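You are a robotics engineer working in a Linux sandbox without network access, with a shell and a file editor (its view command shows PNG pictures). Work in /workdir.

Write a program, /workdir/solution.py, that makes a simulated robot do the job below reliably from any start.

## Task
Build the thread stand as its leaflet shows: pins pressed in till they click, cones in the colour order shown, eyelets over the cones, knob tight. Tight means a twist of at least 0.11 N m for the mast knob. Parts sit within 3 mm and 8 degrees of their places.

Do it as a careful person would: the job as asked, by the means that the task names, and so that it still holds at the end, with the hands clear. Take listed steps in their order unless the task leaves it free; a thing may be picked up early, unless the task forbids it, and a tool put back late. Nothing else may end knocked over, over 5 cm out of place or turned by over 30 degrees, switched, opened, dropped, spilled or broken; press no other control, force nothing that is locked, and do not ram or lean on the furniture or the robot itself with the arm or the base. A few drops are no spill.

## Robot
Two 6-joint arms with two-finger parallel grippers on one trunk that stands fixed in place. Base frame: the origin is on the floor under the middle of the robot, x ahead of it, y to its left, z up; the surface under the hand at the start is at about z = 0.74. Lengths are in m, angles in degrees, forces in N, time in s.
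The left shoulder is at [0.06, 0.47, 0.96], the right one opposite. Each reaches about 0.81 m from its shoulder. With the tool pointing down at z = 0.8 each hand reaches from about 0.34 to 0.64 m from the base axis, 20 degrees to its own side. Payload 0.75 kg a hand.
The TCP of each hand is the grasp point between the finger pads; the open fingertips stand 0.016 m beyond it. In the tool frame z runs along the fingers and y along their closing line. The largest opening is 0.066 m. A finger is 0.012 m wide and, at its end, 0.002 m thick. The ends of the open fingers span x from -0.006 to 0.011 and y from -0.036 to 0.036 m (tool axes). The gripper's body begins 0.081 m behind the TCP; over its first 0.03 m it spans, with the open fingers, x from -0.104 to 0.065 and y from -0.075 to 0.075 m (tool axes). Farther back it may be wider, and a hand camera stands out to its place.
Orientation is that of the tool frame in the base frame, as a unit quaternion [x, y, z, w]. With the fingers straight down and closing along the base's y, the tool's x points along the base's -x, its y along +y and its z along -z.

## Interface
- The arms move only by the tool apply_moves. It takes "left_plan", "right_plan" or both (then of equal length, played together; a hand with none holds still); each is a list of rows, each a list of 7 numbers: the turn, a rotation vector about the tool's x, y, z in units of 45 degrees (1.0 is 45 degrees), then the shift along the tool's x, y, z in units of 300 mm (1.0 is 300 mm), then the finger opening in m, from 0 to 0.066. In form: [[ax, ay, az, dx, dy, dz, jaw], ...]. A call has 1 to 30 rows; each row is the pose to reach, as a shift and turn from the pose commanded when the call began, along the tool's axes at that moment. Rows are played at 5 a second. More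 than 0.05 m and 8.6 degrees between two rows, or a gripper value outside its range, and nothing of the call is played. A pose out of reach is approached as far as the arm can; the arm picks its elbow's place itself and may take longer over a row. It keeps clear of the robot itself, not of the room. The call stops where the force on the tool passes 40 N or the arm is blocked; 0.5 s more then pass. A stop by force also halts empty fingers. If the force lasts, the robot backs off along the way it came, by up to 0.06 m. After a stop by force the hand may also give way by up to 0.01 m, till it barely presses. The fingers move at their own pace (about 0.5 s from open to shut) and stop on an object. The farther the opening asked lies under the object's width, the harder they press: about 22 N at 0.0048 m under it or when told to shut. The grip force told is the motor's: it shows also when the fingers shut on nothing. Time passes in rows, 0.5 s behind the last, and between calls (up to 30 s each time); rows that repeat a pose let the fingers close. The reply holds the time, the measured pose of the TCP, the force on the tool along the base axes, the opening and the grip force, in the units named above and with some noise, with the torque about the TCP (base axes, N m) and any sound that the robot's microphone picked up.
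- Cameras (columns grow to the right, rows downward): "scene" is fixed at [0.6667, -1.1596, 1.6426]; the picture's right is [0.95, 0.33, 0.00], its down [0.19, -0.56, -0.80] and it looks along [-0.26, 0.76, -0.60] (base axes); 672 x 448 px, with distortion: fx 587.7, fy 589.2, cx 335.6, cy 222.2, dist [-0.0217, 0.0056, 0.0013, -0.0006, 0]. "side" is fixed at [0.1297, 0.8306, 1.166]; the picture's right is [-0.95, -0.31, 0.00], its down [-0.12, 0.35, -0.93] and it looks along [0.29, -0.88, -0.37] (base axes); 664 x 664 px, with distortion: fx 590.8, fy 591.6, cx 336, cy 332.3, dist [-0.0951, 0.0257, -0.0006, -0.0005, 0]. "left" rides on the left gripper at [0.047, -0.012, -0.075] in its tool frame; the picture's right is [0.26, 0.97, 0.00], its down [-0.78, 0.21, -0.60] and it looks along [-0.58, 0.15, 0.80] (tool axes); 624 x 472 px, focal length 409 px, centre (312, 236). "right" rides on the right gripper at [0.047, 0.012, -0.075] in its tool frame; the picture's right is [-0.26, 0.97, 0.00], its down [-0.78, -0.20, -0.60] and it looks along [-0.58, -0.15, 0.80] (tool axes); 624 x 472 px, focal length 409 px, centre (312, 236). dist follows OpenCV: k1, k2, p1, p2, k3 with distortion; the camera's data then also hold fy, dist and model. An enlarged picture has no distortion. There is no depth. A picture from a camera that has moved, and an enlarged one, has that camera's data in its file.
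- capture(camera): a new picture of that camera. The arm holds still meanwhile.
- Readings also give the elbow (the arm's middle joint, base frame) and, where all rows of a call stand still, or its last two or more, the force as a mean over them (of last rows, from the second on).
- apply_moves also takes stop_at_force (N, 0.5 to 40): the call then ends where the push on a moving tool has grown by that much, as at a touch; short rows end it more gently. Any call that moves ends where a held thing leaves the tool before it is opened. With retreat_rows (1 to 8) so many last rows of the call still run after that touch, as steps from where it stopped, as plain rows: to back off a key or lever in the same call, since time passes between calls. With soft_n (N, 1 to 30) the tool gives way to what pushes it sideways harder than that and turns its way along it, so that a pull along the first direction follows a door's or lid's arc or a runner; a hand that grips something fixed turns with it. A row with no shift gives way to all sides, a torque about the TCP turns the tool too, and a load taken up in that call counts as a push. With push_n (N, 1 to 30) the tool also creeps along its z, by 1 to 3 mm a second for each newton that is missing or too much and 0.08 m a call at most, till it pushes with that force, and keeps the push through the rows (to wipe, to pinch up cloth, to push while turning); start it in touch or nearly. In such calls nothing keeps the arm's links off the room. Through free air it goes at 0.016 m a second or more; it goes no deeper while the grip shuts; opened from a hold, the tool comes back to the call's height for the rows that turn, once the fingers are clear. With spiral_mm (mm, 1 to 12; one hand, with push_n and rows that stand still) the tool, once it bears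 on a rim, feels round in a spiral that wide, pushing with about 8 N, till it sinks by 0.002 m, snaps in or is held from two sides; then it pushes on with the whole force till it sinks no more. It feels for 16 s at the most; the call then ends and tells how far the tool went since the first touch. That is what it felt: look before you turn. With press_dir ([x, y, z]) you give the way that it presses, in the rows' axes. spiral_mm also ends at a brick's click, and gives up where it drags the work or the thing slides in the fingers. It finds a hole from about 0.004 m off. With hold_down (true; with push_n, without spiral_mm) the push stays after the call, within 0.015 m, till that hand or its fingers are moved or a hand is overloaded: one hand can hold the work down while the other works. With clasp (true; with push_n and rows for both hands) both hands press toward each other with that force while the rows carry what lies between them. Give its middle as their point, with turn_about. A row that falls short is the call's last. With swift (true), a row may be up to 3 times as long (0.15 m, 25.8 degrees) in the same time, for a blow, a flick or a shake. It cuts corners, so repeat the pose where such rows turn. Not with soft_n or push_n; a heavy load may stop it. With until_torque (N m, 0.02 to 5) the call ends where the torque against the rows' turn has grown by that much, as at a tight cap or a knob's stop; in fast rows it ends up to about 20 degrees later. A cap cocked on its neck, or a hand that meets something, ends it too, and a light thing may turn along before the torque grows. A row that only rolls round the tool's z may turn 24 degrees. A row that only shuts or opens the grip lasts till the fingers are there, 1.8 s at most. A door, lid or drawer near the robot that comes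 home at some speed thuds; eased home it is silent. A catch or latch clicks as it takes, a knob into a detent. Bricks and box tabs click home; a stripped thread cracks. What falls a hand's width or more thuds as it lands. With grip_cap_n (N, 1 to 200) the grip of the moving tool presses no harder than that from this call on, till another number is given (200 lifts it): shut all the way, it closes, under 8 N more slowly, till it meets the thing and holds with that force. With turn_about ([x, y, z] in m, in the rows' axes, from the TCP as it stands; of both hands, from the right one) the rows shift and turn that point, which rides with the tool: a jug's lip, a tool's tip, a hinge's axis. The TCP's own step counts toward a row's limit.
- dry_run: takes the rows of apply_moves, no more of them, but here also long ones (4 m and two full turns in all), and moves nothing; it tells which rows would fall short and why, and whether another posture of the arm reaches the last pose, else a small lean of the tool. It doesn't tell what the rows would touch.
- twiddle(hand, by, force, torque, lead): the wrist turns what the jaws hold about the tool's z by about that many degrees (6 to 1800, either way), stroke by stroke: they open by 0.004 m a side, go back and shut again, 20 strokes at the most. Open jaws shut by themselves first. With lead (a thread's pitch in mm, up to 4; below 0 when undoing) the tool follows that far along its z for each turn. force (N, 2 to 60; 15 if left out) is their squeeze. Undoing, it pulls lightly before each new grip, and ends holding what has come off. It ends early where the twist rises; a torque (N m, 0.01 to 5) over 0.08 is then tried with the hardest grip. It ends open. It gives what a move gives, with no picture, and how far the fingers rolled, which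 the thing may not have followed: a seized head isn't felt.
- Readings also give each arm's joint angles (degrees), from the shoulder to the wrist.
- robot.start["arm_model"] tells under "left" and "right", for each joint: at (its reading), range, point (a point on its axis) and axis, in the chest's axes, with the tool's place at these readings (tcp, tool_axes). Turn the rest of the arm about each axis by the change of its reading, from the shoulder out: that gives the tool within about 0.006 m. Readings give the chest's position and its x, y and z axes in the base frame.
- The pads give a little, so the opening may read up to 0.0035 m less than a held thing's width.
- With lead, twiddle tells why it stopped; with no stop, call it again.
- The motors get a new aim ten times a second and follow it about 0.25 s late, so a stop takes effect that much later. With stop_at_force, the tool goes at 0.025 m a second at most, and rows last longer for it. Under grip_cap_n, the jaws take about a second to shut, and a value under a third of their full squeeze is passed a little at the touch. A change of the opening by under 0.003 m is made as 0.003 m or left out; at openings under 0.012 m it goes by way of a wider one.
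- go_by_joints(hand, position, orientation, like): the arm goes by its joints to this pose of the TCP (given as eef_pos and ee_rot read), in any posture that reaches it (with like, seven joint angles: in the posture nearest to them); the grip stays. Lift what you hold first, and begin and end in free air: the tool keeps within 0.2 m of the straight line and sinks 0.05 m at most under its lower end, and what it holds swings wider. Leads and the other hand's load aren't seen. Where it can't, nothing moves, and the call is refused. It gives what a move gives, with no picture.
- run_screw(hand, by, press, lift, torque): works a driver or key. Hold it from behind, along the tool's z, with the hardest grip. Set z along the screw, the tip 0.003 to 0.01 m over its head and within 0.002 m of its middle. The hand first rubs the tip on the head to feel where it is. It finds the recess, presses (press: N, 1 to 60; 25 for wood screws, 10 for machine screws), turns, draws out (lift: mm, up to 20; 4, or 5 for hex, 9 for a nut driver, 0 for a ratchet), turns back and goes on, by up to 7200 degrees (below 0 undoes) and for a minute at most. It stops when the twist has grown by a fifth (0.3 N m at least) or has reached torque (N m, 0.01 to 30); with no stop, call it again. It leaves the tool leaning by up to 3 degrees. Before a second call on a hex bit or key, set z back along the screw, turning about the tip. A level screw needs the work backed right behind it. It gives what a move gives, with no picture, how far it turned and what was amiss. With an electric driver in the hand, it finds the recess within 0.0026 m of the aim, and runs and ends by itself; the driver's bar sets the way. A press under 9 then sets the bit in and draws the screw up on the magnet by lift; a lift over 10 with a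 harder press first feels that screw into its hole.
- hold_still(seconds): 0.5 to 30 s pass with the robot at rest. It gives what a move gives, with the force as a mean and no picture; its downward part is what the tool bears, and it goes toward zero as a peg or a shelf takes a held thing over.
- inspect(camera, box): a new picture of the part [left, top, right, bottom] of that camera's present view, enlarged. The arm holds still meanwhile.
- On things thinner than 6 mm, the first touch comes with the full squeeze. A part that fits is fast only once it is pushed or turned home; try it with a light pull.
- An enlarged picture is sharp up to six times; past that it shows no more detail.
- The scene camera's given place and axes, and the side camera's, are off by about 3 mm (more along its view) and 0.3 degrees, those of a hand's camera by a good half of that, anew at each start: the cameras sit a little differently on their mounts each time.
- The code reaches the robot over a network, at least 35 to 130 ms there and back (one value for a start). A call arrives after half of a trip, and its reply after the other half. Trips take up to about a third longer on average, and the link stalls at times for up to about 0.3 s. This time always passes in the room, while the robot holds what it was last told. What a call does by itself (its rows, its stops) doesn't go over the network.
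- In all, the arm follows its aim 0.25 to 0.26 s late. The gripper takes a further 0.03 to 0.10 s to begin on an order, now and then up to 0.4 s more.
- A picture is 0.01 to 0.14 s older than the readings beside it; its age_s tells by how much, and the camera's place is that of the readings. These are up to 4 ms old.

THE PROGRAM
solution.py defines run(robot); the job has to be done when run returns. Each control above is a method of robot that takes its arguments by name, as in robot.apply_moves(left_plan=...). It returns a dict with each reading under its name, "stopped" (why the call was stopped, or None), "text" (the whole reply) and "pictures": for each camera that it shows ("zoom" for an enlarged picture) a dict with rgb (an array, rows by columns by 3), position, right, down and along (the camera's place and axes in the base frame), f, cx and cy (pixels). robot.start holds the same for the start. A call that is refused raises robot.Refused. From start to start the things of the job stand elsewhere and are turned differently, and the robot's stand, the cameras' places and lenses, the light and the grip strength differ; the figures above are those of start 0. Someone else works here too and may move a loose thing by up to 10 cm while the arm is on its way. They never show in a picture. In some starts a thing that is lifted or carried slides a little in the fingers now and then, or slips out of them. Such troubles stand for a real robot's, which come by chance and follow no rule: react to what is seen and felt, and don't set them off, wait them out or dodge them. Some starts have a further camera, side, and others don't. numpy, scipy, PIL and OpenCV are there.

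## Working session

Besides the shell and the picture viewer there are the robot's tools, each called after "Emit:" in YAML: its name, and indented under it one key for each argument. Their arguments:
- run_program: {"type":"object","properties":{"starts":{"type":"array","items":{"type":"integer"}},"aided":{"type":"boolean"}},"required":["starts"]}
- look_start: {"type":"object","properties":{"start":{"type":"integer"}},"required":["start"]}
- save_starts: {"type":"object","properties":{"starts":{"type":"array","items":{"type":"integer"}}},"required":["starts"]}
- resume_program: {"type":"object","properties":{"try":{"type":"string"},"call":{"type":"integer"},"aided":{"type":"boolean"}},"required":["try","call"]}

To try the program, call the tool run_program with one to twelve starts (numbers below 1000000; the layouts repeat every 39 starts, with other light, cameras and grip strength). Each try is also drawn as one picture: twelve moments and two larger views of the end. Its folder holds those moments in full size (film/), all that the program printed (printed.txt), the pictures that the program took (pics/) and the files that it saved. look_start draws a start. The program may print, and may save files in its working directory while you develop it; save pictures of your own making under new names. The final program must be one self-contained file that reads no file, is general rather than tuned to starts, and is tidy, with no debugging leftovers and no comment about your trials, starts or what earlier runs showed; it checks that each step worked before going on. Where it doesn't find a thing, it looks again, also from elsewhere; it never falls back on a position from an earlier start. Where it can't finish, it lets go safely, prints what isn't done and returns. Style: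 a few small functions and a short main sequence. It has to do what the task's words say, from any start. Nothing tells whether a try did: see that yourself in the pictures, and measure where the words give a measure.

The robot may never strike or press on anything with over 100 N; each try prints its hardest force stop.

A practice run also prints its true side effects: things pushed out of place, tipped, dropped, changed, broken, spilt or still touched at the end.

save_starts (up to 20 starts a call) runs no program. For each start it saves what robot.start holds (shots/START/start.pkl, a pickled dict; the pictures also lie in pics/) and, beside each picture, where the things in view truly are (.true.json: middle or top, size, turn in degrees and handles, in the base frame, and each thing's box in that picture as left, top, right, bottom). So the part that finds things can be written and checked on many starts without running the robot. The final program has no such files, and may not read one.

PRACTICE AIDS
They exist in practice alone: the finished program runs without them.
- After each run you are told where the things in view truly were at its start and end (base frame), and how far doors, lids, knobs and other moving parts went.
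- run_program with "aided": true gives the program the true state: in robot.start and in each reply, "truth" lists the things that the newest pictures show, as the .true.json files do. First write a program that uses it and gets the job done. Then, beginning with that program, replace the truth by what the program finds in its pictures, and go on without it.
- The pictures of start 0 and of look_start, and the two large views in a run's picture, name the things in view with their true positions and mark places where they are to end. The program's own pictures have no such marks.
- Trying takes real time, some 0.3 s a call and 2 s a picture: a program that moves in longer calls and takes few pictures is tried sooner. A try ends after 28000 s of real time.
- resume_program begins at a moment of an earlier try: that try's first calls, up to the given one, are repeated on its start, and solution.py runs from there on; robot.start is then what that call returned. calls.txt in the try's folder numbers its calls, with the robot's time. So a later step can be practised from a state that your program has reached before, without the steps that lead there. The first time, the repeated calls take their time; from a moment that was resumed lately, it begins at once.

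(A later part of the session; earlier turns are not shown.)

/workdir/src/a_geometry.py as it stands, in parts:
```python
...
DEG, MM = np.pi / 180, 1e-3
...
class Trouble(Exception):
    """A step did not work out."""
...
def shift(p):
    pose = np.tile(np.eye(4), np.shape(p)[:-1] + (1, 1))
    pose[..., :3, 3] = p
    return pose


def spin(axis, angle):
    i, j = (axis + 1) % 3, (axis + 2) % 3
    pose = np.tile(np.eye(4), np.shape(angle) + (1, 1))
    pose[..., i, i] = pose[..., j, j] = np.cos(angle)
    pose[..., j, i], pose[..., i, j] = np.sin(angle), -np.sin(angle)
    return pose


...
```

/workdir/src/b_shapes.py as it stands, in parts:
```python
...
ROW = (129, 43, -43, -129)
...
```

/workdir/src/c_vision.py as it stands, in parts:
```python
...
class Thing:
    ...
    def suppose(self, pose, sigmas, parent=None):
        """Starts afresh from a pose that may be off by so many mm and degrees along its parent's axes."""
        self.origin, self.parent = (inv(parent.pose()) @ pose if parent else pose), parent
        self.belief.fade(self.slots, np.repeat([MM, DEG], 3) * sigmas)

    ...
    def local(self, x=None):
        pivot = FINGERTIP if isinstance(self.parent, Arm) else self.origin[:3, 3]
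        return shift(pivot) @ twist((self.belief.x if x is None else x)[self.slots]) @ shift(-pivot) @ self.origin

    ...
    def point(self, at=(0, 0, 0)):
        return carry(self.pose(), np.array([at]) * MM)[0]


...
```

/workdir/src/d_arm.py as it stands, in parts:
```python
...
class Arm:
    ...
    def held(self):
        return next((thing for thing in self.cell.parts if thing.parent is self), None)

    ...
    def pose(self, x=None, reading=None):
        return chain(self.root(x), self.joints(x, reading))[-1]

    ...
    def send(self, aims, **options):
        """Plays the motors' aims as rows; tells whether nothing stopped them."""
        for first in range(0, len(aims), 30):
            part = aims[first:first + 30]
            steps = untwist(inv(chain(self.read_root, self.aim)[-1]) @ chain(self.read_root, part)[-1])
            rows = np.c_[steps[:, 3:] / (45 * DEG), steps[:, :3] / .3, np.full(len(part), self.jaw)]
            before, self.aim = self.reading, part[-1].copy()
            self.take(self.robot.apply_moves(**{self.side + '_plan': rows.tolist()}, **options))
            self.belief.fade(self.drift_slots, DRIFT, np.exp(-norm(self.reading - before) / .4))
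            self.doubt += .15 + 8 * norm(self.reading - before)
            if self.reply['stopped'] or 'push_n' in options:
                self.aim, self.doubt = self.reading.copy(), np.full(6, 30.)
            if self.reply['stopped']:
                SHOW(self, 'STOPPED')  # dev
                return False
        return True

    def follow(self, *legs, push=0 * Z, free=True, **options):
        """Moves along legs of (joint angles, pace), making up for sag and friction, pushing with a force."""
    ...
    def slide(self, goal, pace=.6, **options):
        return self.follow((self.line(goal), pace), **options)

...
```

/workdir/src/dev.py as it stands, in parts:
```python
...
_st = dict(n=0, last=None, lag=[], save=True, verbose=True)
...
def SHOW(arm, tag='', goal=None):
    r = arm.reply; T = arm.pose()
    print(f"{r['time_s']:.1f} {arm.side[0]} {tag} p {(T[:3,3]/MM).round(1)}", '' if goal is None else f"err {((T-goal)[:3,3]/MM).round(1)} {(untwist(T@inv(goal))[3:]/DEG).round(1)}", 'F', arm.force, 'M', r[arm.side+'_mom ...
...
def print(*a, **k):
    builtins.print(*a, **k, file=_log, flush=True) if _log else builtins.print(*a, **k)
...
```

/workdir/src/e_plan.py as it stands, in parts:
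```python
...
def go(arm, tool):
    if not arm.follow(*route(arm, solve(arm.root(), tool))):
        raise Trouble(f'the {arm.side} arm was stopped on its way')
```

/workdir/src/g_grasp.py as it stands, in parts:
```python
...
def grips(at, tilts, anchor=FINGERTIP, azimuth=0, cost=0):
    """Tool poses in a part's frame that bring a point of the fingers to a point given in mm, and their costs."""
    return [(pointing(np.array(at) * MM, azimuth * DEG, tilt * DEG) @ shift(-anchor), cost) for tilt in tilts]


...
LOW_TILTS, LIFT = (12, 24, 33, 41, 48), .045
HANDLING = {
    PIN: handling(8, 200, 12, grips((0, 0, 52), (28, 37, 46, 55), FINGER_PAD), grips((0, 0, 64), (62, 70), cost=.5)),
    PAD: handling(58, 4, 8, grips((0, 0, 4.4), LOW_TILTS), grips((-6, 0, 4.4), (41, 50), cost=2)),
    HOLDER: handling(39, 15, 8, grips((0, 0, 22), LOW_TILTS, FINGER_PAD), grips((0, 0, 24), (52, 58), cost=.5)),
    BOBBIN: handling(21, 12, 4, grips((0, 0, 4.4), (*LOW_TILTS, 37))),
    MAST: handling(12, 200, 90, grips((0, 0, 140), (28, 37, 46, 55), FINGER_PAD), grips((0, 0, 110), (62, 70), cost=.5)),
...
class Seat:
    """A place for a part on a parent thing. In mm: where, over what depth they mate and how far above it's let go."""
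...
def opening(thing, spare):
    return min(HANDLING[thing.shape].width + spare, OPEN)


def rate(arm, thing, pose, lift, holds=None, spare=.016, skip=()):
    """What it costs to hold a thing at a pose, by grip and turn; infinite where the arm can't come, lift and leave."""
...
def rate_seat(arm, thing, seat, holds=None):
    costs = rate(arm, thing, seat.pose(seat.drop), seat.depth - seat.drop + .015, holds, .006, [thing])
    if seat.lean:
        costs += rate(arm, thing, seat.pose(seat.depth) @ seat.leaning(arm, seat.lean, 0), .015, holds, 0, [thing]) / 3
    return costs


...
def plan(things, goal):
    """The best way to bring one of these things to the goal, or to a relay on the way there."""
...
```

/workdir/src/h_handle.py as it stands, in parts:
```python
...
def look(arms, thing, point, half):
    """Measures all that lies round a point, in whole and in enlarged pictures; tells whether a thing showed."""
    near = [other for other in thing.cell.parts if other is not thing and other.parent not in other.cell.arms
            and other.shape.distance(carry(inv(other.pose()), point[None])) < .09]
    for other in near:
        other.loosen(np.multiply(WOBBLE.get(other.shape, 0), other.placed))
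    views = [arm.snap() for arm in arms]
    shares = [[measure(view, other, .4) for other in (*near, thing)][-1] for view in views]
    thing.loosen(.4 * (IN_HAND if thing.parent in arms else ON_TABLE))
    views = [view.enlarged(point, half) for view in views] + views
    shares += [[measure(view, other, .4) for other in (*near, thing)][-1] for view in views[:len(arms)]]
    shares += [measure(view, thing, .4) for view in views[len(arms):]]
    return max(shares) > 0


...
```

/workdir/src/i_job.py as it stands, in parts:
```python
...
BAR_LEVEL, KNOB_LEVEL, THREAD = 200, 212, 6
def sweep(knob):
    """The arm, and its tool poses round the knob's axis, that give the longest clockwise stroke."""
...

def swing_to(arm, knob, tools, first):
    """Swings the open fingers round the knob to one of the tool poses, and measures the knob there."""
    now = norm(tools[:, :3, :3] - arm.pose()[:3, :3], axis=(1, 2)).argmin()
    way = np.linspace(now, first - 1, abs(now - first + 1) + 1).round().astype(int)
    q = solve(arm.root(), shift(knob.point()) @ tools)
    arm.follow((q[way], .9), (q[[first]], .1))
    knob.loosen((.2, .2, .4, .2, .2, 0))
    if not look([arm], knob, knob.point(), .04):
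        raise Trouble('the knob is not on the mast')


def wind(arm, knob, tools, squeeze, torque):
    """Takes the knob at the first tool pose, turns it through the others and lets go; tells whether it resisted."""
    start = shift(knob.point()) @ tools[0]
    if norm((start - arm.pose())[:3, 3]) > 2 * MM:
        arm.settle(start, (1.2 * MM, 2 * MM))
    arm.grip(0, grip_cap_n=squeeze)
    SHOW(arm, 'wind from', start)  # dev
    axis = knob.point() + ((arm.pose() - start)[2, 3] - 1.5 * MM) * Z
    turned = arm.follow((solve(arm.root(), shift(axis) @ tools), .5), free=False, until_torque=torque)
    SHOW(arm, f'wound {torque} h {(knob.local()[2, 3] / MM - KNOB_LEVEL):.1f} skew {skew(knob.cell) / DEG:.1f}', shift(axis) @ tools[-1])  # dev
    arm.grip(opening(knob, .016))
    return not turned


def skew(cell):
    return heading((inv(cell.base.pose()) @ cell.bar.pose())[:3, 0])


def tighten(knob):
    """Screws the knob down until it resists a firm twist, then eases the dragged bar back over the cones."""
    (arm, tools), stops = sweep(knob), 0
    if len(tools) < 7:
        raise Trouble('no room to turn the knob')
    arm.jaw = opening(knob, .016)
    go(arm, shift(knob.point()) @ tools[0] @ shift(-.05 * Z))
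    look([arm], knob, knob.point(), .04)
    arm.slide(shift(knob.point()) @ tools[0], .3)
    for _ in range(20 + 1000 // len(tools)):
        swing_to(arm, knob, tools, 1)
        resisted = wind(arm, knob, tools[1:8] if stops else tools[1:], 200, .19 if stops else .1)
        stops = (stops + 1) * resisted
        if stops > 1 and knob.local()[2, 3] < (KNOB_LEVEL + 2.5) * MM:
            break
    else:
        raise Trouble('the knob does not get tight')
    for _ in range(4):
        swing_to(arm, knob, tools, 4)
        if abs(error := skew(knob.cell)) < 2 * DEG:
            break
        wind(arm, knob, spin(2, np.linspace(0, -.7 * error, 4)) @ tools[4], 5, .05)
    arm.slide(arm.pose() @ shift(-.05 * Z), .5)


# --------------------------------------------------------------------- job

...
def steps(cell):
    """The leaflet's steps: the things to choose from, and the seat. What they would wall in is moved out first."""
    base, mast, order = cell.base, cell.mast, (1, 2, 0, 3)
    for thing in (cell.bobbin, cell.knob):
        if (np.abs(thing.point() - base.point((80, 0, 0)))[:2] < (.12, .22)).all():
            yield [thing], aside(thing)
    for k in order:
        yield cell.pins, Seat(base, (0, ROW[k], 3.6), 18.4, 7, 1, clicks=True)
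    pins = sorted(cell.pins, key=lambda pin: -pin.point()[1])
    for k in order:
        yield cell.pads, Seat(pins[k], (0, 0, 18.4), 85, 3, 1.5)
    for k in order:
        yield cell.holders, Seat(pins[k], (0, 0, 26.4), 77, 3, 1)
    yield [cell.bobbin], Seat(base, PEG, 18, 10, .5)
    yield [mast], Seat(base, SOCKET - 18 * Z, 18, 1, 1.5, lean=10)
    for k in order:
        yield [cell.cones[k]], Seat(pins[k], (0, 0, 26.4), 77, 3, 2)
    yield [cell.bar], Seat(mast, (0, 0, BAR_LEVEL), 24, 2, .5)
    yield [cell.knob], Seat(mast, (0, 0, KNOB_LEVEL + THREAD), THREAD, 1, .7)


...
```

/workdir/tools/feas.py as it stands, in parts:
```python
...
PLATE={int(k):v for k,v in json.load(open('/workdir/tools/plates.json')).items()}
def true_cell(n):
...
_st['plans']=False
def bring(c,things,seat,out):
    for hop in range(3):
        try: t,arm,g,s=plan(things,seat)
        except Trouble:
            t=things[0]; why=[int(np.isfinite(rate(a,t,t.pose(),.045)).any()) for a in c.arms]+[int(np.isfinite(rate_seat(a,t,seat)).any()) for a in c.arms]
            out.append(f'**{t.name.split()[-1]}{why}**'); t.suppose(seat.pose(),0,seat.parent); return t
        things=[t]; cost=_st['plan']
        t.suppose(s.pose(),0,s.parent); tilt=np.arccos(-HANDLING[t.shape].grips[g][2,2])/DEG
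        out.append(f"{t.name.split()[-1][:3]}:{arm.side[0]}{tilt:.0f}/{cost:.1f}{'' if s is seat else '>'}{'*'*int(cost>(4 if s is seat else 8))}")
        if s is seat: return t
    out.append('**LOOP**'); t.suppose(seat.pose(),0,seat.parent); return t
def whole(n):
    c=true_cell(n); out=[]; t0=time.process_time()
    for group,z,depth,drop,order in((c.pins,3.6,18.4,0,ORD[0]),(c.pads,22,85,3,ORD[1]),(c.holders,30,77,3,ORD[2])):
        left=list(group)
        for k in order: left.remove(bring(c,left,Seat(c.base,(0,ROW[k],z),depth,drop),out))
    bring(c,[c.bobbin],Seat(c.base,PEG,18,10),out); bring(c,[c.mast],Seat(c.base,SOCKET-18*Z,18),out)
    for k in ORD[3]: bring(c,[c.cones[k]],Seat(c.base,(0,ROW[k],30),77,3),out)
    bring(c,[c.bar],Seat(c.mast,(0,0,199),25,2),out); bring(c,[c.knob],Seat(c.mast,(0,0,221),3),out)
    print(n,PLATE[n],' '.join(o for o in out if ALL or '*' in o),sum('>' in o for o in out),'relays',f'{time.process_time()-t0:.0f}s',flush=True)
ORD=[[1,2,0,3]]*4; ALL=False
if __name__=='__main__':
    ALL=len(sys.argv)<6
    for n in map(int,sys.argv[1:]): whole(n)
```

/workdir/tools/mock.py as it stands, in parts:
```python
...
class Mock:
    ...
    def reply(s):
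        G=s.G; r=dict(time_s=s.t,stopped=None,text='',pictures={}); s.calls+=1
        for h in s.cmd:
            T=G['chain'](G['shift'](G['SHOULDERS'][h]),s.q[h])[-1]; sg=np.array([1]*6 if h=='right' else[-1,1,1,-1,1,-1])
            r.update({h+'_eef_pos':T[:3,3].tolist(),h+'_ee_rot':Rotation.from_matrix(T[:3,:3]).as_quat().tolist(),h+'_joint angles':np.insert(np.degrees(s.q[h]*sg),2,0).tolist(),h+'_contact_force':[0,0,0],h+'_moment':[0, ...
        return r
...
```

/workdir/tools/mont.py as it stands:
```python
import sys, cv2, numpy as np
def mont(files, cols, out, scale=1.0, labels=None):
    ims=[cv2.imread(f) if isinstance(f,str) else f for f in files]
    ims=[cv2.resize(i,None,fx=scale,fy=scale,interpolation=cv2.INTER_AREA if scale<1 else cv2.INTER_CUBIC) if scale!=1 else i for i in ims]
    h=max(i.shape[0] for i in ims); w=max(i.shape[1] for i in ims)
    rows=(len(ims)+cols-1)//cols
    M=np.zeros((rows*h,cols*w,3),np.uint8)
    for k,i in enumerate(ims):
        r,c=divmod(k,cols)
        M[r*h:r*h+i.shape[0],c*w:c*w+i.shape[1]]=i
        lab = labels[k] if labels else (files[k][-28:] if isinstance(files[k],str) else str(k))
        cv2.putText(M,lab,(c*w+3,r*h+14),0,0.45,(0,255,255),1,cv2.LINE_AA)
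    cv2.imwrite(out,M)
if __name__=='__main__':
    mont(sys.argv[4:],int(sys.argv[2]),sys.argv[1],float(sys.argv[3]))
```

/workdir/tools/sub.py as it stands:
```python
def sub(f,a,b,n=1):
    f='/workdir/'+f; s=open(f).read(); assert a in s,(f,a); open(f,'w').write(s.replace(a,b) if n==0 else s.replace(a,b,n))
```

```bash
cd /workdir; python - <<'EOF'
exec(open('tools/sub.py').read())
sub('src/i_job.py','def wind(arm, knob, tools, squeeze, torque):','def wind(arm, knob, tools, squeeze, **limit):')
sub('src/i_job.py',"shift(axis) @ tools), .5), free=False, until_torque=torque)","shift(axis) @ tools), .6 if limit else 1), free=False, **limit)")
sub('src/i_job.py',"wound {torque} h","wound {limit} h")
sub('src/i_job.py',"if not look([arm], knob, knob.point(), .04):\n        raise","if not look([arm], knob, knob.point(), half):\n        raise")
sub('src/i_job.py',"def swing_to(arm, knob, tools, first):","def swing_to(arm, knob, tools, first, half=.04):")
s=open('src/i_job.py').read()
a=s.index('def tighten('); b=s.index('# --------------------------------------------------------------------- job')
s=s[:a]+'''def screw_down(arm, knob, tools):
    """Runs the knob down with a light grip, then turns it with a hard one until it has resisted twice."""
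    strokes, stops = 90 / (len(tools) - 2), 0
    for _ in range(int(.9 * THREAD * strokes)):
        swing_to(arm, knob, tools, 1)
        wind(arm, knob, tools[1:], 12)
    for _ in range(int(THREAD * strokes)):
        swing_to(arm, knob, tools, 1)
        resisted = wind(arm, knob, tools[1:9] if stops else tools[1:], 200, until_torque=.19 if stops else .1)
        stops = (stops + 1) * resisted
        if stops > 1 and knob.local()[2, 3] < (KNOB_LEVEL + 3) * MM:
            return
    raise Trouble('the knob does not get tight')


def tighten(knob):
    """Screws the knob tight, then eases the bar, which it drags along, back over the cones."""
    arm, tools = sweep(knob)
    if len(tools) < 7:
        raise Trouble('no room to turn the knob')
    arm.jaw = opening(knob, .016)
    go(arm, shift(knob.point()) @ tools[0] @ shift(-.05 * Z))
    look([arm], knob, knob.point(), .04)
    arm.slide(shift(knob.point()) @ tools[0], .3)
    screw_down(arm, knob, tools)
    for _ in range(3):
        swing_to(arm, knob, tools, 4, .12)
        if abs(error := skew(knob.cell)) < 1.5 * DEG:
            break
        wind(arm, knob, spin(2, np.linspace(0, -.7 * error, 4)) @ tools[4], 5, until_torque=.05)
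    arm.slide(arm.pose() @ shift(-.05 * Z), .5)


'''+s[b:]
open('src/i_job.py','w').write(s)
sub('src/h_handle.py',"point[None])) < .09]","point[None])) < half + .06]")
sub('src/d_arm.py','''                SHOW(self, 'STOPPED')  # dev
                return False
''','''                SHOW(self, 'STOPPED')  # dev
                if self.held and 'left the tool' in self.reply['stopped']:
                    raise Trouble(f'the {self.held.name} slipped out')
                return False
''')
s=open('tools/feas.py').read()
s=s[:s.index("def bring(")]+'''def bring(c,things,seat,out):
    things=[t for t in things if not t.placed]
    for hop in range(4):
        try: t,arm,g,s=plan(things,seat)
        except Trouble:
            t=things[0]; why=[int(np.isfinite(rate(a,t,t.pose(),.045)).any()) for a in c.arms]+[int(np.isfinite(rate_seat(a,t,seat)).any()) for a in c.arms]
            out.append(f'**{t.name.split()[-1]}{why}{((t.point()-c.base.point())[:2]/MM).round()}**'); t.suppose(seat.pose(),0,seat.parent); t.placed=True; return t
        if t in things: things=[t]
        cost=_st['plan']
        t.suppose(s.pose(),0,s.parent); tilt=np.arccos(-HANDLING[t.shape].grips[g][2,2])/DEG
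        out.append(f"{t.name.split()[-1][:3]}:{arm.side[0]}{tilt:.0f}/{cost:.1f}{'' if s is seat else '>'}{'*'*int(cost>(4 if s is seat else 8))}")
        if s is seat: t.placed=seat.depth>0; return t
    out.append('**LOOP**'); t.suppose(seat.pose(),0,seat.parent); t.placed=True; return t
def whole(n):
    c=true_cell(n); out=[]; t0=time.process_time()
    for things,seat in steps(c): bring(c,things,seat,out)
    arm,tools=sweep(c.knob)
    print(n,PLATE[n],' '.join(o for o in out if ALL or '*' in o),sum('>' in o for o in out),'relays',arm.side,4*len(tools),f'{time.process_time()-t0:.0f}s',flush=True)
ALL=False
if __name__=='__main__':
    ALL=len(sys.argv)<6
    for n in map(int,sys.argv[1:]): whole(n)
'''
open('tools/feas.py','w').write(s)
EOF
(OMP_NUM_THREADS=1 python tools/feas.py $(seq 0 2 38) > /tmp/f0.txt 2>&1 &); OMP_NUM_THREADS=1 /usr/bin/time -v python tools/feas.py $(seq 1 2 38) > /tmp/f1.txt 2>/tmp/f1.err; sleep 20; cat /tmp/f0.txt /tmp/f1.txt | sort -n; grep -E "Maximum res|Error" /tmp/f1.err
```

```text
(no output)
```

```bash
cd /workdir; cat /tmp/f1.err | head -3; OMP_NUM_THREADS=1 python -u tools/feas.py $(seq 1 2 38) > /tmp/f1.txt 2>&1; sleep 5; cat /tmp/f0.txt /tmp/f1.txt | sort -n; pgrep -f feas.py
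```

```text
bash: line 285: /usr/bin/time: No such file or directory
Still running in the background as job /tmp/bash_jobs.1000/24f26ef63768 (pid 7441).
```

```bash
cd /workdir; cat /tmp/f0.txt /tmp/f1.txt | sort -n; ps -o rss,time,cmd -C python
```

```text
0 [0.392, -0.064]  1 relays right 148 23s
1 [0.492, 0.035]  3 relays left 96 34s
2 [0.442, -0.064]  0 relays right 132 24s
3 [0.492, -0.015] pin:r28/53.5>* **pin[1, 1, 1, 0][   0. -129.]** 5 relays right 84 42s
4 [0.492, 0.085]  4 relays left 116 32s
5 [0.492, -0.015] bar:l48/4.4* 2 relays right 84 34s
6 [0.442, 0.035]  3 relays left 120 58s
7 [0.392, 0.035]  2 relays left 136 50s
8 [0.492, -0.015] bar:l48/4.2* 2 relays right 84 27s
9 [0.492, -0.015]  1 relays right 84 19s
10 [0.492, -0.015]  2 relays right 84 28s
11 [0.492, 0.035] pad:r50/4.1* 3 relays left 96 45s
12 [0.492, 0.035]  3 relays left 96 40s
13 [0.492, -0.015]  2 relays right 84 28s
14 [0.442, 0.135]  4 relays left 152 36s
15 [0.442, 0.035]  5 relays left 120 60s
16 [0.442, -0.064]  2 relays right 132 33s
17 [0.442, 0.085]  3 relays left 136 38s
18 [0.492, -0.015]  2 relays right 84 24s
19 [0.442, 0.035] **cone[0, 0, 1, 1][247. 249.]** 4 relays left 120 55s
20 [0.492, -0.015]  1 relays right 84 19s
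21 [0.442, 0.035]  2 relays left 120 34s
22 [0.492, -0.015]  2 relays right 84 29s
23 [0.492, 0.085]  4 relays left 116 33s
24 [0.442, -0.015]  0 relays right 108 24s
25 [0.442, 0.035]  4 relays left 120 46s
26 [0.442, 0.085]  3 relays left 136 31s
27 [0.492, -0.015]  2 relays right 84 29s
28 [0.542, 0.085] pin:r70/4.6* 5 relays left 88 36s
30 [0.442, 0.035]  2 relays left 120 37s
32 [0.492, -0.015]  2 relays right 84 27s
34 [0.442, 0.135]  3 relays left 152 26s
36 [0.442, 0.035]  2 relays left 120 35s
  RSS     TIME CMD
```

```bash
cd /workdir; cat > tools/an36.py <<'EOF'
__name__='x'
exec(open('/workdir/tools/feas.py').read())
for n in (19,1,23):
    c=true_cell(n); a=c.arms[0]
    print(n,[(((t.point()-c.base.point())[:2]/MM).round().tolist()) for t in c.cones], 'bar',((c.bar.point()-c.base.point())[:2]/MM).round())
    for t in c.cones:
        f=lambda skip: round(float(rate(a,t,t.pose(),LIFT,skip=skip).min()),1)
        print('  ',t.name,f([]),'no leaflet',f([c.leaflet]),'no rest',f([c.rest]),'no cones',f([k for k in c.cones if k is not t]),'none',f(c.things))
EOF
python tools/an36.py; cat /tmp/f0.txt /tmp/f1.txt | sort -n | tail -11; python tools/mont.py view/a.png 2 1 shots/19/pics/000_scene.png shots/23/pics/000_scene.png
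```

```text
19 [[-149.0, 42.0], [247.0, 249.0], [57.0, 357.0], [56.0, 266.0]] bar [-94. 407.]
   pink cone 0.5 no leaflet 0.5 no rest 0.5 no cones 0.5 none 0.0
   red cone inf no leaflet 0.7 no rest inf no cones inf none 0.2
   purple cone 0.5 no leaflet 0.5 no rest 0.5 no cones 0.5 none 0.0
   cream cone 0.5 no leaflet 0.5 no rest 0.5 no cones 0.5 none 0.0
1 [[57.0, 263.0], [267.0, 262.0], [120.0, 394.0], [-28.0, 395.0]] bar [-119.  267.]
   pink cone 0.5 no leaflet 0.5 no rest 0.5 no cones 0.5 none 0.0
   red cone 2.5 no leaflet 1.2 no rest 2.5 no cones 2.5 none 0.8
   purple cone 0.5 no leaflet 0.5 no rest 0.5 no cones 0.5 none 0.0
   cream cone 0.5 no leaflet 0.5 no rest 0.5 no cones 0.5 none 0.0
23 [[-90.0, 462.0], [-1.0, 414.0], [263.0, 262.0], [-25.0, 302.0]] bar [-165.  265.]
   pink cone 0.5 no leaflet 0.5 no rest 0.5 no cones 0.5 none 0.0
   red cone 0.5 no leaflet 0.5 no rest 0.5 no cones 0.5 none 0.0
   purple cone 2.1 no leaflet 1.0 no rest 2.1 no cones 2.1 none 0.6
   cream cone 0.5 no leaflet 0.5 no rest 0.5 no cones 0.5 none 0.0
23 [0.492, 0.085]  4 relays left 116 33s
24 [0.442, -0.015]  0 relays right 108 24s
25 [0.442, 0.035]  4 relays left 120 46s
26 [0.442, 0.085]  3 relays left 136 31s
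27 [0.492, -0.015]  2 relays right 84 29s
28 [0.542, 0.085] pin:r70/4.6* 5 relays left 88 36s
29 [0.492, 0.035]  3 relays left 96 30s
30 [0.442, 0.035]  2 relays left 120 37s
32 [0.492, -0.015]  2 relays right 84 27s
34 [0.442, 0.135]  3 relays left 152 26s
36 [0.442, 0.035]  2 relays left 120 35s
```

View /workdir/view/a.png

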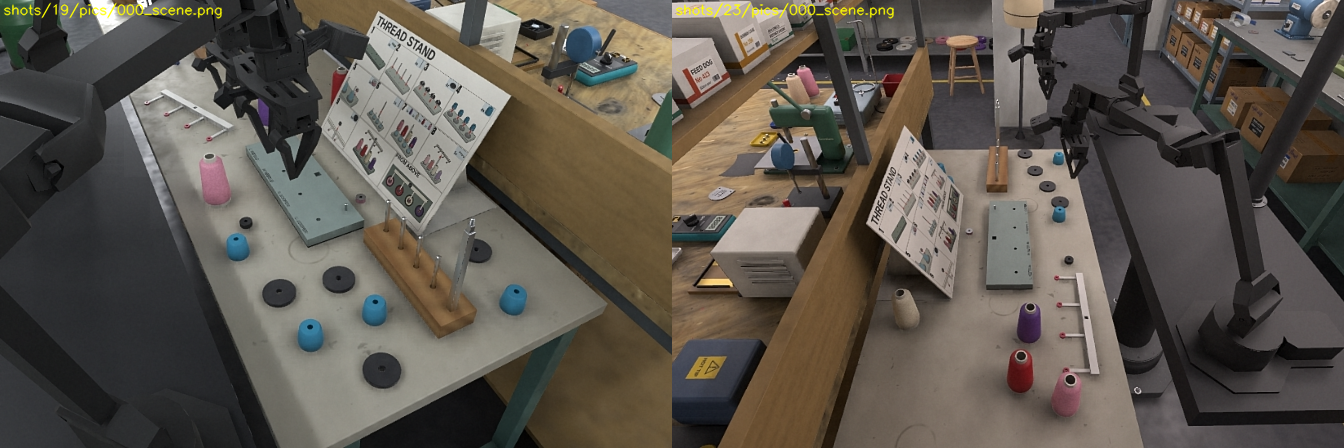

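```bash
cd /workdir; pkill -f feas.py; python - <<'EOF'
exec(open('tools/sub.py').read())
sub('src/i_job.py','''    for k in order:
        yield cell.pins, Seat(base, (0, ROW[k], 3.6), 18.4, 7, 1, clicks=True)''','''    for y in ROW:
        yield cell.pins, Seat(base, (0, y, 3.6), 18.4, 7, 1, clicks=True)''')
EOF
cat > tools/an37.py <<'EOF'
__name__='x'
exec(open('/workdir/tools/feas.py').read())
for n in map(int,sys.argv[1:]):
    c=true_cell(n); out=[]
    for things,seat in steps(c):
        if things is c.pads: break
        bring(c,things,seat,out)
    print(n,PLATE[n],*out,flush=True)
EOF
export OMP_NUM_THREADS=1; (python tools/an37.py 3 28 38 14 4 0 2 7 > /tmp/f0.txt &) ; python tools/an37.py 5 8 1 11 23 34 35 27 ; sleep 5; cat /tmp/f0.txt
```

```text
5 [0.492, -0.015] pin:r46/1.7 pin:r28/0.7 pin:r28/0.5 pin:r28/0.6
8 [0.492, -0.015] pin:r46/1.7 pin:r28/0.7 pin:r28/0.5 pin:r28/0.6
1 [0.492, 0.035] pin:r28/3.9> pin:l28/0.6 pin:r37/1.1 pin:r28/0.5 pin:r28/0.6
11 [0.492, 0.035] bob:l24/0.7 pin:r28/3.9> pin:l28/0.6 pin:r37/1.1 pin:r28/0.5 pin:r28/0.6
23 [0.492, 0.085] bob:l41/1.8 pin:r37/4.1> pin:l28/0.5 pin:r55/2.2 pin:r37/0.8 pin:r28/0.6
34 [0.442, 0.135] pin:l62/2.7 pin:r62/2.9 pin:r37/0.8 pin:r28/0.6
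35 [0.492, 0.085] pin:r37/4.1> pin:l28/0.5 pin:r55/2.3 pin:r37/0.8 pin:r28/0.6
27 [0.492, -0.015] pin:r46/1.7 pin:r28/0.7 pin:r28/0.5 pin:r28/0.6
3 [0.492, -0.015] pin:r46/1.7 pin:r28/0.7 pin:r28/0.5 pin:r28/0.6
28 [0.542, 0.085] pin:r37/4.7> pin:l28/0.6 pin:r70/4.5* pin:r37/1.3 pin:r28/0.6
38 [0.542, 0.085] pin:r37/4.7> pin:l28/0.6 pin:r70/4.5* pin:r37/1.3 pin:r28/0.6
14 [0.442, 0.135] pin:l55/2.0 pin:r62/2.9 pin:r37/0.8 pin:r28/0.6
4 [0.492, 0.085] pin:r37/4.1> pin:l28/0.5 pin:r55/2.3 pin:r37/0.8 pin:r28/0.6
0 [0.392, -0.064] pin:r28/0.5 pin:r28/0.5 pin:r28/0.5 pin:r37/0.6
2 [0.442, -0.064] bob:r24/0.7 pin:r28/0.7 pin:r28/0.5 pin:r28/0.5 pin:r37/0.6
```

Emit:
run_program:
  starts: [0,2,3,7,19,23,28,34]
  aided: true

```text
start 0: the program ran to its end; ended at 1099 s after 525 calls; force stops 0; side effects: none; picture: runs/037_start0/film.png
truly, at the start (base frame, m): felt pad middle [0.307, -0.322, 0.744], turned 17.0 degrees; cone holder middle [0.382, -0.517, 0.759], turned -79.0 degrees; overlock cone middle [0.473, 0.192, 0.795], turned 179.0 degrees; felt pad middle [0.616, -0.39, 0.744], turned -58.0 degrees; cone holder middle [0.39, -0.372, 0.759], turned 148.0 degrees; overlock cone middle [0.349, 0.36, 0.795], turned -179.0 degrees; felt pad middle [0.29, -0.522, 0.744], turned 129.0 degrees; cone holder middle [0.199, -0.508, 0.759], turned -165.0 degrees; overlock cone middle [0.459, 0.321, 0.795], turned 19.0 degrees; felt pad middle [0.214, -0.357, 0.744], turned 101.0 degrees; cone holder middle [0.299, -0.236, 0.759], turned 6.0 degrees; overlock cone middle [0.553, 0.283, 0.795], turned -136.0 degrees; mast middle [0.485, -0.49, 0.856], turned -90.0 degrees; guide bar middle [0.227, 0.245, 0.746], turned -91.0 degrees;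 wound bobbin middle [0.265, -0.055, 0.745], turned -123.0 degrees; spool pin middle [0.485, -0.29, 0.795], turned -90.0 degrees
truly, at the end (base frame, m): felt pad middle [0.339, -0.114, 0.759], turned -60.0 degrees; cone holder middle [0.382, -0.517, 0.759], turned -79.0 degrees; overlock cone middle [0.473, 0.192, 0.795], turned 179.0 degrees; felt pad middle [0.616, -0.39, 0.744], turned -58.0 degrees; cone holder middle [0.39, -0.372, 0.759], turned 148.0 degrees; overlock cone middle [0.349, 0.36, 0.795], turned -179.0 degrees; felt pad middle [0.29, -0.522, 0.744], turned 129.0 degrees; cone holder middle [0.199, -0.508, 0.759], turned -165.0 degrees; overlock cone middle [0.459, 0.321, 0.795], turned 19.0 degrees; felt pad middle [0.214, -0.357, 0.744], turned 101.0 degrees; cone holder middle [0.299, -0.236, 0.759], turned 6.0 degrees; overlock cone middle [0.553, 0.283, 0.795], turned -136.0 degrees; mast middle [0.484, -0.49, 0.856], turned -89.0 degrees; guide bar middle [0.227, 0.245, 0.746], turned -91.0 degrees; wound bobbin middle [0.265, -0.055, 0.745], turned -123.0 degrees; spool pin middle [0.392, 0.064, 0.795], turned 36.0 degrees

start 2: the program ran to its end; ended at 465 s after 316 calls; force stops 0; side effects: none; picture: runs/037_start2/film.png
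truly, at the start (base frame, m): felt pad middle [0.433, -0.297, 0.744], turned -105.0 degrees; cone holder middle [0.684, -0.506, 0.759], turned -49.0 degrees; overlock cone middle [0.522, 0.225, 0.795], turned -54.0 degrees; felt pad middle [0.435, -0.39, 0.744], turned -90.0 degrees; cone holder middle [0.293, -0.432, 0.759], turned 177.0 degrees; overlock cone middle [0.695, 0.261, 0.795], turned 170.0 degrees; felt pad middle [0.269, -0.255, 0.744], turned 65.0 degrees; cone holder middle [0.364, -0.459, 0.759], turned -70.0 degrees; overlock cone middle [0.571, 0.355, 0.795], turned -78.0 degrees; felt pad middle [0.411, -0.548, 0.744], turned -98.0 degrees; cone holder middle [0.294, -0.13, 0.759], turned -132.0 degrees; overlock cone middle [0.319, -0.01, 0.795], turned -85.0 degrees; mast middle [0.52, -0.528, 0.856], turned -94.0 degrees; guide bar middle [0.358, 0.339, 0.746], turned 90.0 degrees; wound bobbin middle [0.554, -0.047, 0.745], turned -160.0 degrees; spool pin middle [0.532, -0.328, 0.795], turned -94.0 degrees
truly, at the end (base frame, m): felt pad middle [0.229, 0.061, 0.744], turned -102.0 degrees; cone holder middle [0.684, -0.506, 0.759], turned -49.0 degrees; overlock cone middle [0.522, 0.225, 0.795], turned -54.0 degrees; felt pad middle [0.435, -0.39, 0.744], turned -90.0 degrees; cone holder middle [0.293, -0.432, 0.759], turned 177.0 degrees; overlock cone middle [0.695, 0.261, 0.795], turned 170.0 degrees; felt pad middle [0.269, -0.255, 0.744], turned 65.0 degrees; cone holder middle [0.364, -0.459, 0.759], turned -70.0 degrees; overlock cone middle [0.571, 0.355, 0.795], turned -78.0 degrees; felt pad middle [0.411, -0.548, 0.744], turned -98.0 degrees; cone holder middle [0.294, -0.13, 0.759], turned -132.0 degrees; overlock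 cone middle [0.319, -0.01, 0.795], turned -85.0 degrees; mast middle [0.519, -0.528, 0.856], turned -93.0 degrees; guide bar middle [0.358, 0.339, 0.746], turned 90.0 degrees; wound bobbin middle [0.262, -0.068, 0.745], turned 141.0 degrees; spool pin middle [0.441, 0.064, 0.796], turned 32.0 degrees

start 3: the program ran to its end; ended at 604 s after 397 calls; force stops 0; side effects: none; picture: runs/037_start3/film.png
truly, at the start (base frame, m): felt pad middle [0.333, -0.074, 0.744], turned -146.0 degrees; cone holder middle [0.651, -0.402, 0.759], turned -146.0 degrees; overlock cone middle [0.376, 0.128, 0.795], turned 125.0 degrees; felt pad middle [0.443, -0.522, 0.744], turned 97.0 degrees; cone holder middle [0.329, -0.308, 0.759], turned -99.0 degrees; overlock cone middle [0.459, 0.236, 0.795], turned 125.0 degrees; felt pad middle [0.421, -0.237, 0.744], turned 99.0 degrees; cone holder middle [0.311, -0.496, 0.759], turned -76.0 degrees; overlock cone middle [0.496, 0.389, 0.795], turned 170.0 degrees; felt pad middle [0.39, -0.391, 0.744], turned -37.0 degrees; cone holder middle [0.321, -0.182, 0.759], turned -141.0 degrees; overlock cone middle [0.756, 0.264, 0.795], turned -42.0 degrees; mast middle [0.551, -0.43, 0.856], turned -88.0 degrees; guide bar middle [0.342, 0.377, 0.746], turned -86.0 degrees; wound bobbin middle [0.295, 0.124, 0.745], turned 124.0 degrees; spool pin middle [0.545, -0.23, 0.795], turned -88.0 degrees
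truly, at the end (base frame, m): felt pad middle [0.492, 0.028, 0.766], turned -128.0 degrees; cone holder middle [0.651, -0.402, 0.759], turned -146.0 degrees; overlock cone middle [0.376, 0.128, 0.795], turned 125.0 degrees; felt pad middle [0.483, -0.065, 0.79], turned 83.0 degrees; cone holder middle [0.329, -0.308, 0.759], turned -99.0 degrees; overlock cone middle [0.459, 0.236, 0.795], turned 125.0 degrees; felt pad middle [0.421, -0.237, 0.744], turned 99.0 degrees; cone holder middle [0.311, -0.496, 0.759], turned -76.0 degrees; overlock cone middle [0.496, 0.389, 0.795], turned 170.0 degrees; felt pad middle [0.39, -0.391, 0.744], turned -37.0 degrees; cone holder middle [0.321, -0.182, 0.759], turned -141.0 degrees; overlock cone middle [0.756, 0.264, 0.795], turned -42.0 degrees; mast middle [0.55, -0.43, 0.856], turned -88.0 degrees; guide bar middle [0.342, 0.377, 0.746], turned -86.0 degrees; wound bobbin middle [0.295, 0.124, 0.745], turned 124.0 degrees; spool pin middle [0.492, 0.114, 0.795], turned 9.0 degrees

start 7: the program ran to its end; ended at 674 s after 448 calls; force stops 0; side effects: none; picture: runs/037_start7/film.png
truly, at the start (base frame, m): felt pad middle [0.239, 0.015, 0.744], turned -68.0 degrees; cone holder middle [0.247, -0.3, 0.759], turned 125.0 degrees; overlock cone middle [0.646, 0.386, 0.795], turned -31.0 degrees; felt pad middle [0.346, -0.186, 0.744], turned -101.0 degrees; cone holder middle [0.346, -0.344, 0.759], turned 74.0 degrees; overlock cone middle [0.455, 0.364, 0.795], turned 148.0 degrees; felt pad middle [0.648, -0.225, 0.744], turned -47.0 degrees; cone holder middle [0.229, -0.388, 0.759], turned 124.0 degrees; overlock cone middle [0.306, 0.517, 0.795], turned 161.0 degrees; felt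 pad middle [0.309, -0.427, 0.744], turned 163.0 degrees; cone holder middle [0.272, -0.16, 0.759], turned -87.0 degrees; overlock cone middle [0.377, 0.272, 0.795], turned -88.0 degrees; mast middle [0.478, -0.421, 0.856], turned -82.0 degrees; guide bar middle [0.268, 0.234, 0.746], turned -83.0 degrees; wound bobbin middle [0.512, -0.098, 0.745], turned 39.0 degrees; spool pin middle [0.449, -0.223, 0.795], turned -82.0 degrees
truly, at the end (base frame, m): felt pad middle [0.392, 0.077, 0.766], turned 7.0 degrees; cone holder middle [0.247, -0.3, 0.759], turned 125.0 degrees; overlock cone middle [0.646, 0.386, 0.795], turned -31.0 degrees; felt pad middle [0.392, -0.008, 0.766], turned 19.0 degrees; cone holder middle [0.346, -0.344, 0.759], turned 74.0 degrees; overlock cone middle [0.455, 0.364, 0.795], turned 148.0 degrees; felt pad middle [0.213, -0.007, 0.744], turned 85.0 degrees; cone holder middle [0.229, -0.388, 0.759], turned 124.0 degrees; overlock cone middle [0.306, 0.517, 0.795], turned 161.0 degrees; felt pad middle [0.309, -0.427, 0.744], turned 163.0 degrees; cone holder middle [0.272, -0.16, 0.759], turned -87.0 degrees; overlock cone middle [0.377, 0.272, 0.795], turned -88.0 degrees; mast middle [0.477, -0.427, 0.856], turned -83.0 degrees; guide bar middle [0.268, 0.234, 0.746], turned -83.0 degrees; wound bobbin middle [0.216, -0.077, 0.745], turned -34.0 degrees; spool pin middle [0.392, 0.164, 0.795], turned 47.0 degrees

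start 19: the program ran to its end; ended at 373 s after 236 calls; force stops 0; side effects: none; picture: runs/037_start19/film.png
truly, at the start (base frame, m): felt pad middle [0.415, -0.232, 0.744], turned -105.0 degrees; cone holder middle [0.649, -0.413, 0.759], turned -174.0 degrees; overlock cone middle [0.293, 0.077, 0.795], turned -87.0 degrees; felt pad middle [0.391, -0.42, 0.744], turned 170.0 degrees; cone holder middle [0.433, -0.326, 0.759], turned -59.0 degrees; overlock cone middle [0.689, 0.284, 0.795], turned -43.0 degrees; felt pad middle [0.31, -0.213, 0.744], turned -65.0 degrees; cone holder middle [0.319, -0.322, 0.759], turned 51.0 degrees; overlock cone middle [0.499, 0.392, 0.795], turned -74.0 degrees; felt pad middle [0.673, -0.286, 0.744], turned 5.0 degrees; cone holder middle [0.28, -0.088, 0.759], turned 103.0 degrees; overlock cone middle [0.498, 0.301, 0.795], turned -97.0 degrees; mast middle [0.535, -0.39, 0.856], turned -90.0 degrees; guide bar middle [0.321, 0.431, 0.746], turned -68.0 degrees; wound bobbin middle [0.555, -0.059, 0.745], turned 21.0 degrees; spool pin middle [0.535, -0.19, 0.795], turned -90.0 degrees
truly, at the end (base frame, m): felt pad middle [0.415, -0.232, 0.744], turned -105.0 degrees; cone holder middle [0.649, -0.413, 0.759], turned -174.0 degrees; overlock cone middle [0.293, 0.077, 0.795], turned -87.0 degrees; felt pad middle [0.391, -0.42, 0.744], turned 170.0 degrees; cone holder middle [0.433, -0.326, 0.759], turned -59.0 degrees; overlock cone middle [0.689, 0.284, 0.795], turned -43.0 degrees; felt pad middle [0.31, -0.213, 0.744], turned -65.0 degrees; cone holder middle [0.319, -0.322, 0.759], turned 51.0 degrees; overlock cone middle [0.499, 0.392, 0.795], turned -74.0 degrees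; felt pad middle [0.673, -0.286, 0.744], turned 5.0 degrees; cone holder middle [0.28, -0.088, 0.759], turned 103.0 degrees; overlock cone middle [0.498, 0.301, 0.795], turned -97.0 degrees; mast middle [0.534, -0.379, 0.856], turned -88.0 degrees; guide bar middle [0.321, 0.431, 0.746], turned -68.0 degrees; wound bobbin middle [0.343, -0.126, 0.745], turned -60.0 degrees; spool pin middle [0.44, 0.159, 0.766], turned -28.0 degrees

start 23: the program ran to its end; ended at 698 s after 447 calls; force stops 0; side effects: none; picture: runs/037_start23/film.png
truly, at the start (base frame, m): felt pad middle [0.373, -0.184, 0.744], turned 85.0 degrees; cone holder middle [0.716, -0.19, 0.759], turned 39.0 degrees; overlock cone middle [0.402, 0.547, 0.795], turned -3.0 degrees; felt pad middle [0.34, -0.097, 0.744], turned 5.0 degrees; cone holder middle [0.32, -0.339, 0.759], turned 96.0 degrees; overlock cone middle [0.491, 0.499, 0.795], turned 116.0 degrees; felt pad middle [0.442, -0.394, 0.744], turned 66.0 degrees; cone holder middle [0.756, -0.271, 0.759], turned -73.0 degrees; overlock cone middle [0.755, 0.347, 0.795], turned -95.0 degrees; felt pad middle [0.41, -0.279, 0.744], turned 173.0 degrees; cone holder middle [0.352, -0.022, 0.759], turned 68.0 degrees; overlock cone middle [0.467, 0.387, 0.795], turned 80.0 degrees; mast middle [0.545, -0.378, 0.856], turned -91.0 degrees; guide bar middle [0.356, 0.349, 0.746], turned 89.0 degrees; wound bobbin middle [0.628, 0.04, 0.745], turned -83.0 degrees; spool pin middle [0.547, -0.178, 0.795], turned -91.0 degrees
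truly, at the end (base frame, m): felt pad middle [0.491, 0.042, 0.766], turned 162.0 degrees; cone holder middle [0.716, -0.19, 0.759], turned 39.0 degrees; overlock cone middle [0.402, 0.547, 0.795], turned -3.0 degrees; felt pad middle [0.492, 0.129, 0.766], turned 71.0 degrees; cone holder middle [0.32, -0.339, 0.759], turned 96.0 degrees; overlock cone middle [0.491, 0.499, 0.795], turned 116.0 degrees; felt pad middle [0.352, -0.112, 0.744], turned 145.0 degrees; cone holder middle [0.756, -0.271, 0.759], turned -73.0 degrees; overlock cone middle [0.755, 0.347, 0.795], turned -95.0 degrees; felt pad middle [0.491, 0.215, 0.766], turned 161.0 degrees; cone holder middle [0.352, -0.022, 0.759], turned 68.0 degrees; overlock cone middle [0.467, 0.387, 0.795], turned 80.0 degrees; mast middle [0.543, -0.379, 0.856], turned -91.0 degrees; guide bar middle [0.356, 0.349, 0.746], turned 89.0 degrees; wound bobbin middle [0.309, 0.126, 0.745], turned -4.0 degrees; spool pin middle [0.492, 0.214, 0.796], turned -86.0 degrees

start 28: the program ran to its end; ended at 560 s after 372 calls; force stops 0; side effects: none; picture: runs/037_start28/film.png
truly, at the start (base frame, m): felt pad middle [0.368, 0.09, 0.744], turned 92.0 degrees; cone holder middle [0.508, -0.41, 0.759], turned 2.0 degrees; overlock cone middle [0.725, 0.335, 0.795], turned -154.0 degrees; felt pad middle [0.52, -0.236, 0.744], turned -92.0 degrees; cone holder middle [0.457, -0.305, 0.759], turned -87.0 degrees; overlock cone middle [0.55, 0.491, 0.795], turned -16.0 degrees; felt pad middle [0.377, -0.096, 0.744], turned 127.0 degrees; cone holder middle [0.511, -0.143, 0.759], turned -7.0 degrees; overlock cone middle [0.598, 0.33, 0.795], turned -63.0 degrees; felt pad middle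 [0.399, -0.217, 0.744], turned 180.0 degrees; cone holder middle [0.529, -0.346, 0.759], turned 108.0 degrees; overlock cone middle [0.491, 0.375, 0.795], turned -93.0 degrees; mast middle [0.632, -0.379, 0.856], turned -91.0 degrees; guide bar middle [0.401, 0.379, 0.746], turned -90.0 degrees; wound bobbin middle [0.448, -0.057, 0.745], turned -42.0 degrees; spool pin middle [0.637, -0.179, 0.795], turned -91.0 degrees
truly, at the end (base frame, m): felt pad middle [0.541, 0.128, 0.766], turned 145.0 degrees; cone holder middle [0.508, -0.41, 0.759], turned 2.0 degrees; overlock cone middle [0.725, 0.335, 0.795], turned -154.0 degrees; felt pad middle [0.52, -0.236, 0.744], turned -92.0 degrees; cone holder middle [0.457, -0.305, 0.759], turned -87.0 degrees; overlock cone middle [0.55, 0.491, 0.795], turned -16.0 degrees; felt pad middle [0.543, 0.042, 0.766], turned 129.0 degrees; cone holder middle [0.511, -0.143, 0.759], turned -7.0 degrees; overlock cone middle [0.598, 0.33, 0.795], turned -63.0 degrees; felt pad middle [0.399, -0.217, 0.744], turned 180.0 degrees; cone holder middle [0.529, -0.346, 0.759], turned 108.0 degrees; overlock cone middle [0.491, 0.375, 0.795], turned -93.0 degrees; mast middle [0.632, -0.379, 0.856], turned -91.0 degrees; guide bar middle [0.401, 0.379, 0.746], turned -90.0 degrees; wound bobbin middle [0.448, -0.057, 0.745], turned -42.0 degrees; spool pin middle [0.542, 0.214, 0.796], turned -72.0 degrees

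start 34: the program ran to its end; ended at 711 s after 467 calls; force stops 0; side effects: none; picture: runs/037_start34/film.png
truly, at the start (base frame, m): felt pad middle [0.433, -0.308, 0.744], turned 40.0 degrees; cone holder middle [0.446, -0.107, 0.759], turned 29.0 degrees; overlock cone middle [0.513, 0.384, 0.795], turned -63.0 degrees; felt pad middle [0.428, -0.203, 0.744], turned -92.0 degrees; cone holder middle [0.335, -0.265, 0.759], turned -112.0 degrees; overlock cone middle [0.42, 0.495, 0.795], turned 3.0 degrees; felt pad middle [0.284, -0.115, 0.744], turned -97.0 degrees; cone holder middle [0.335, -0.192, 0.759], turned -80.0 degrees; overlock cone middle [0.645, 0.452, 0.795], turned -138.0 degrees; felt pad middle [0.303, -0.033, 0.744], turned -88.0 degrees; cone holder middle [0.556, -0.009, 0.759], turned -82.0 degrees; overlock cone middle [0.535, 0.574, 0.795], turned -73.0 degrees; mast middle [0.54, -0.316, 0.856], turned -89.0 degrees; guide bar middle [0.326, 0.457, 0.746], turned -93.0 degrees; wound bobbin middle [0.316, 0.061, 0.745], turned -62.0 degrees; spool pin middle [0.537, -0.116, 0.795], turned -89.0 degrees
truly, at the end (base frame, m): felt pad middle [0.428, 0.004, 0.79], turned 150.0 degrees; cone holder middle [0.446, -0.107, 0.759], turned 29.0 degrees; overlock cone middle [0.513, 0.384, 0.795], turned -63.0 degrees; felt pad middle [0.442, 0.264, 0.766], turned 6.0 degrees; cone holder middle [0.335, -0.265, 0.759], turned -112.0 degrees; overlock cone middle [0.42, 0.495, 0.795], turned 3.0 degrees; felt pad middle [0.442, 0.092, 0.766], turned -156.0 degrees; cone holder middle [0.335, -0.192, 0.759], turned -80.0 degrees; overlock cone middle [0.645, 0.452, 0.795], turned -138.0 degrees; felt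 pad middle [0.442, 0.178, 0.766], turned -147.0 degrees; cone holder middle [0.556, -0.009, 0.759], turned -82.0 degrees; overlock cone middle [0.535, 0.574, 0.795], turned -73.0 degrees; mast middle [0.54, -0.316, 0.856], turned -89.0 degrees; guide bar middle [0.326, 0.457, 0.746], turned -93.0 degrees; wound bobbin middle [0.316, 0.061, 0.745], turned -62.0 degrees; spool pin middle [0.442, 0.264, 0.795], turned 5.0 degrees
```

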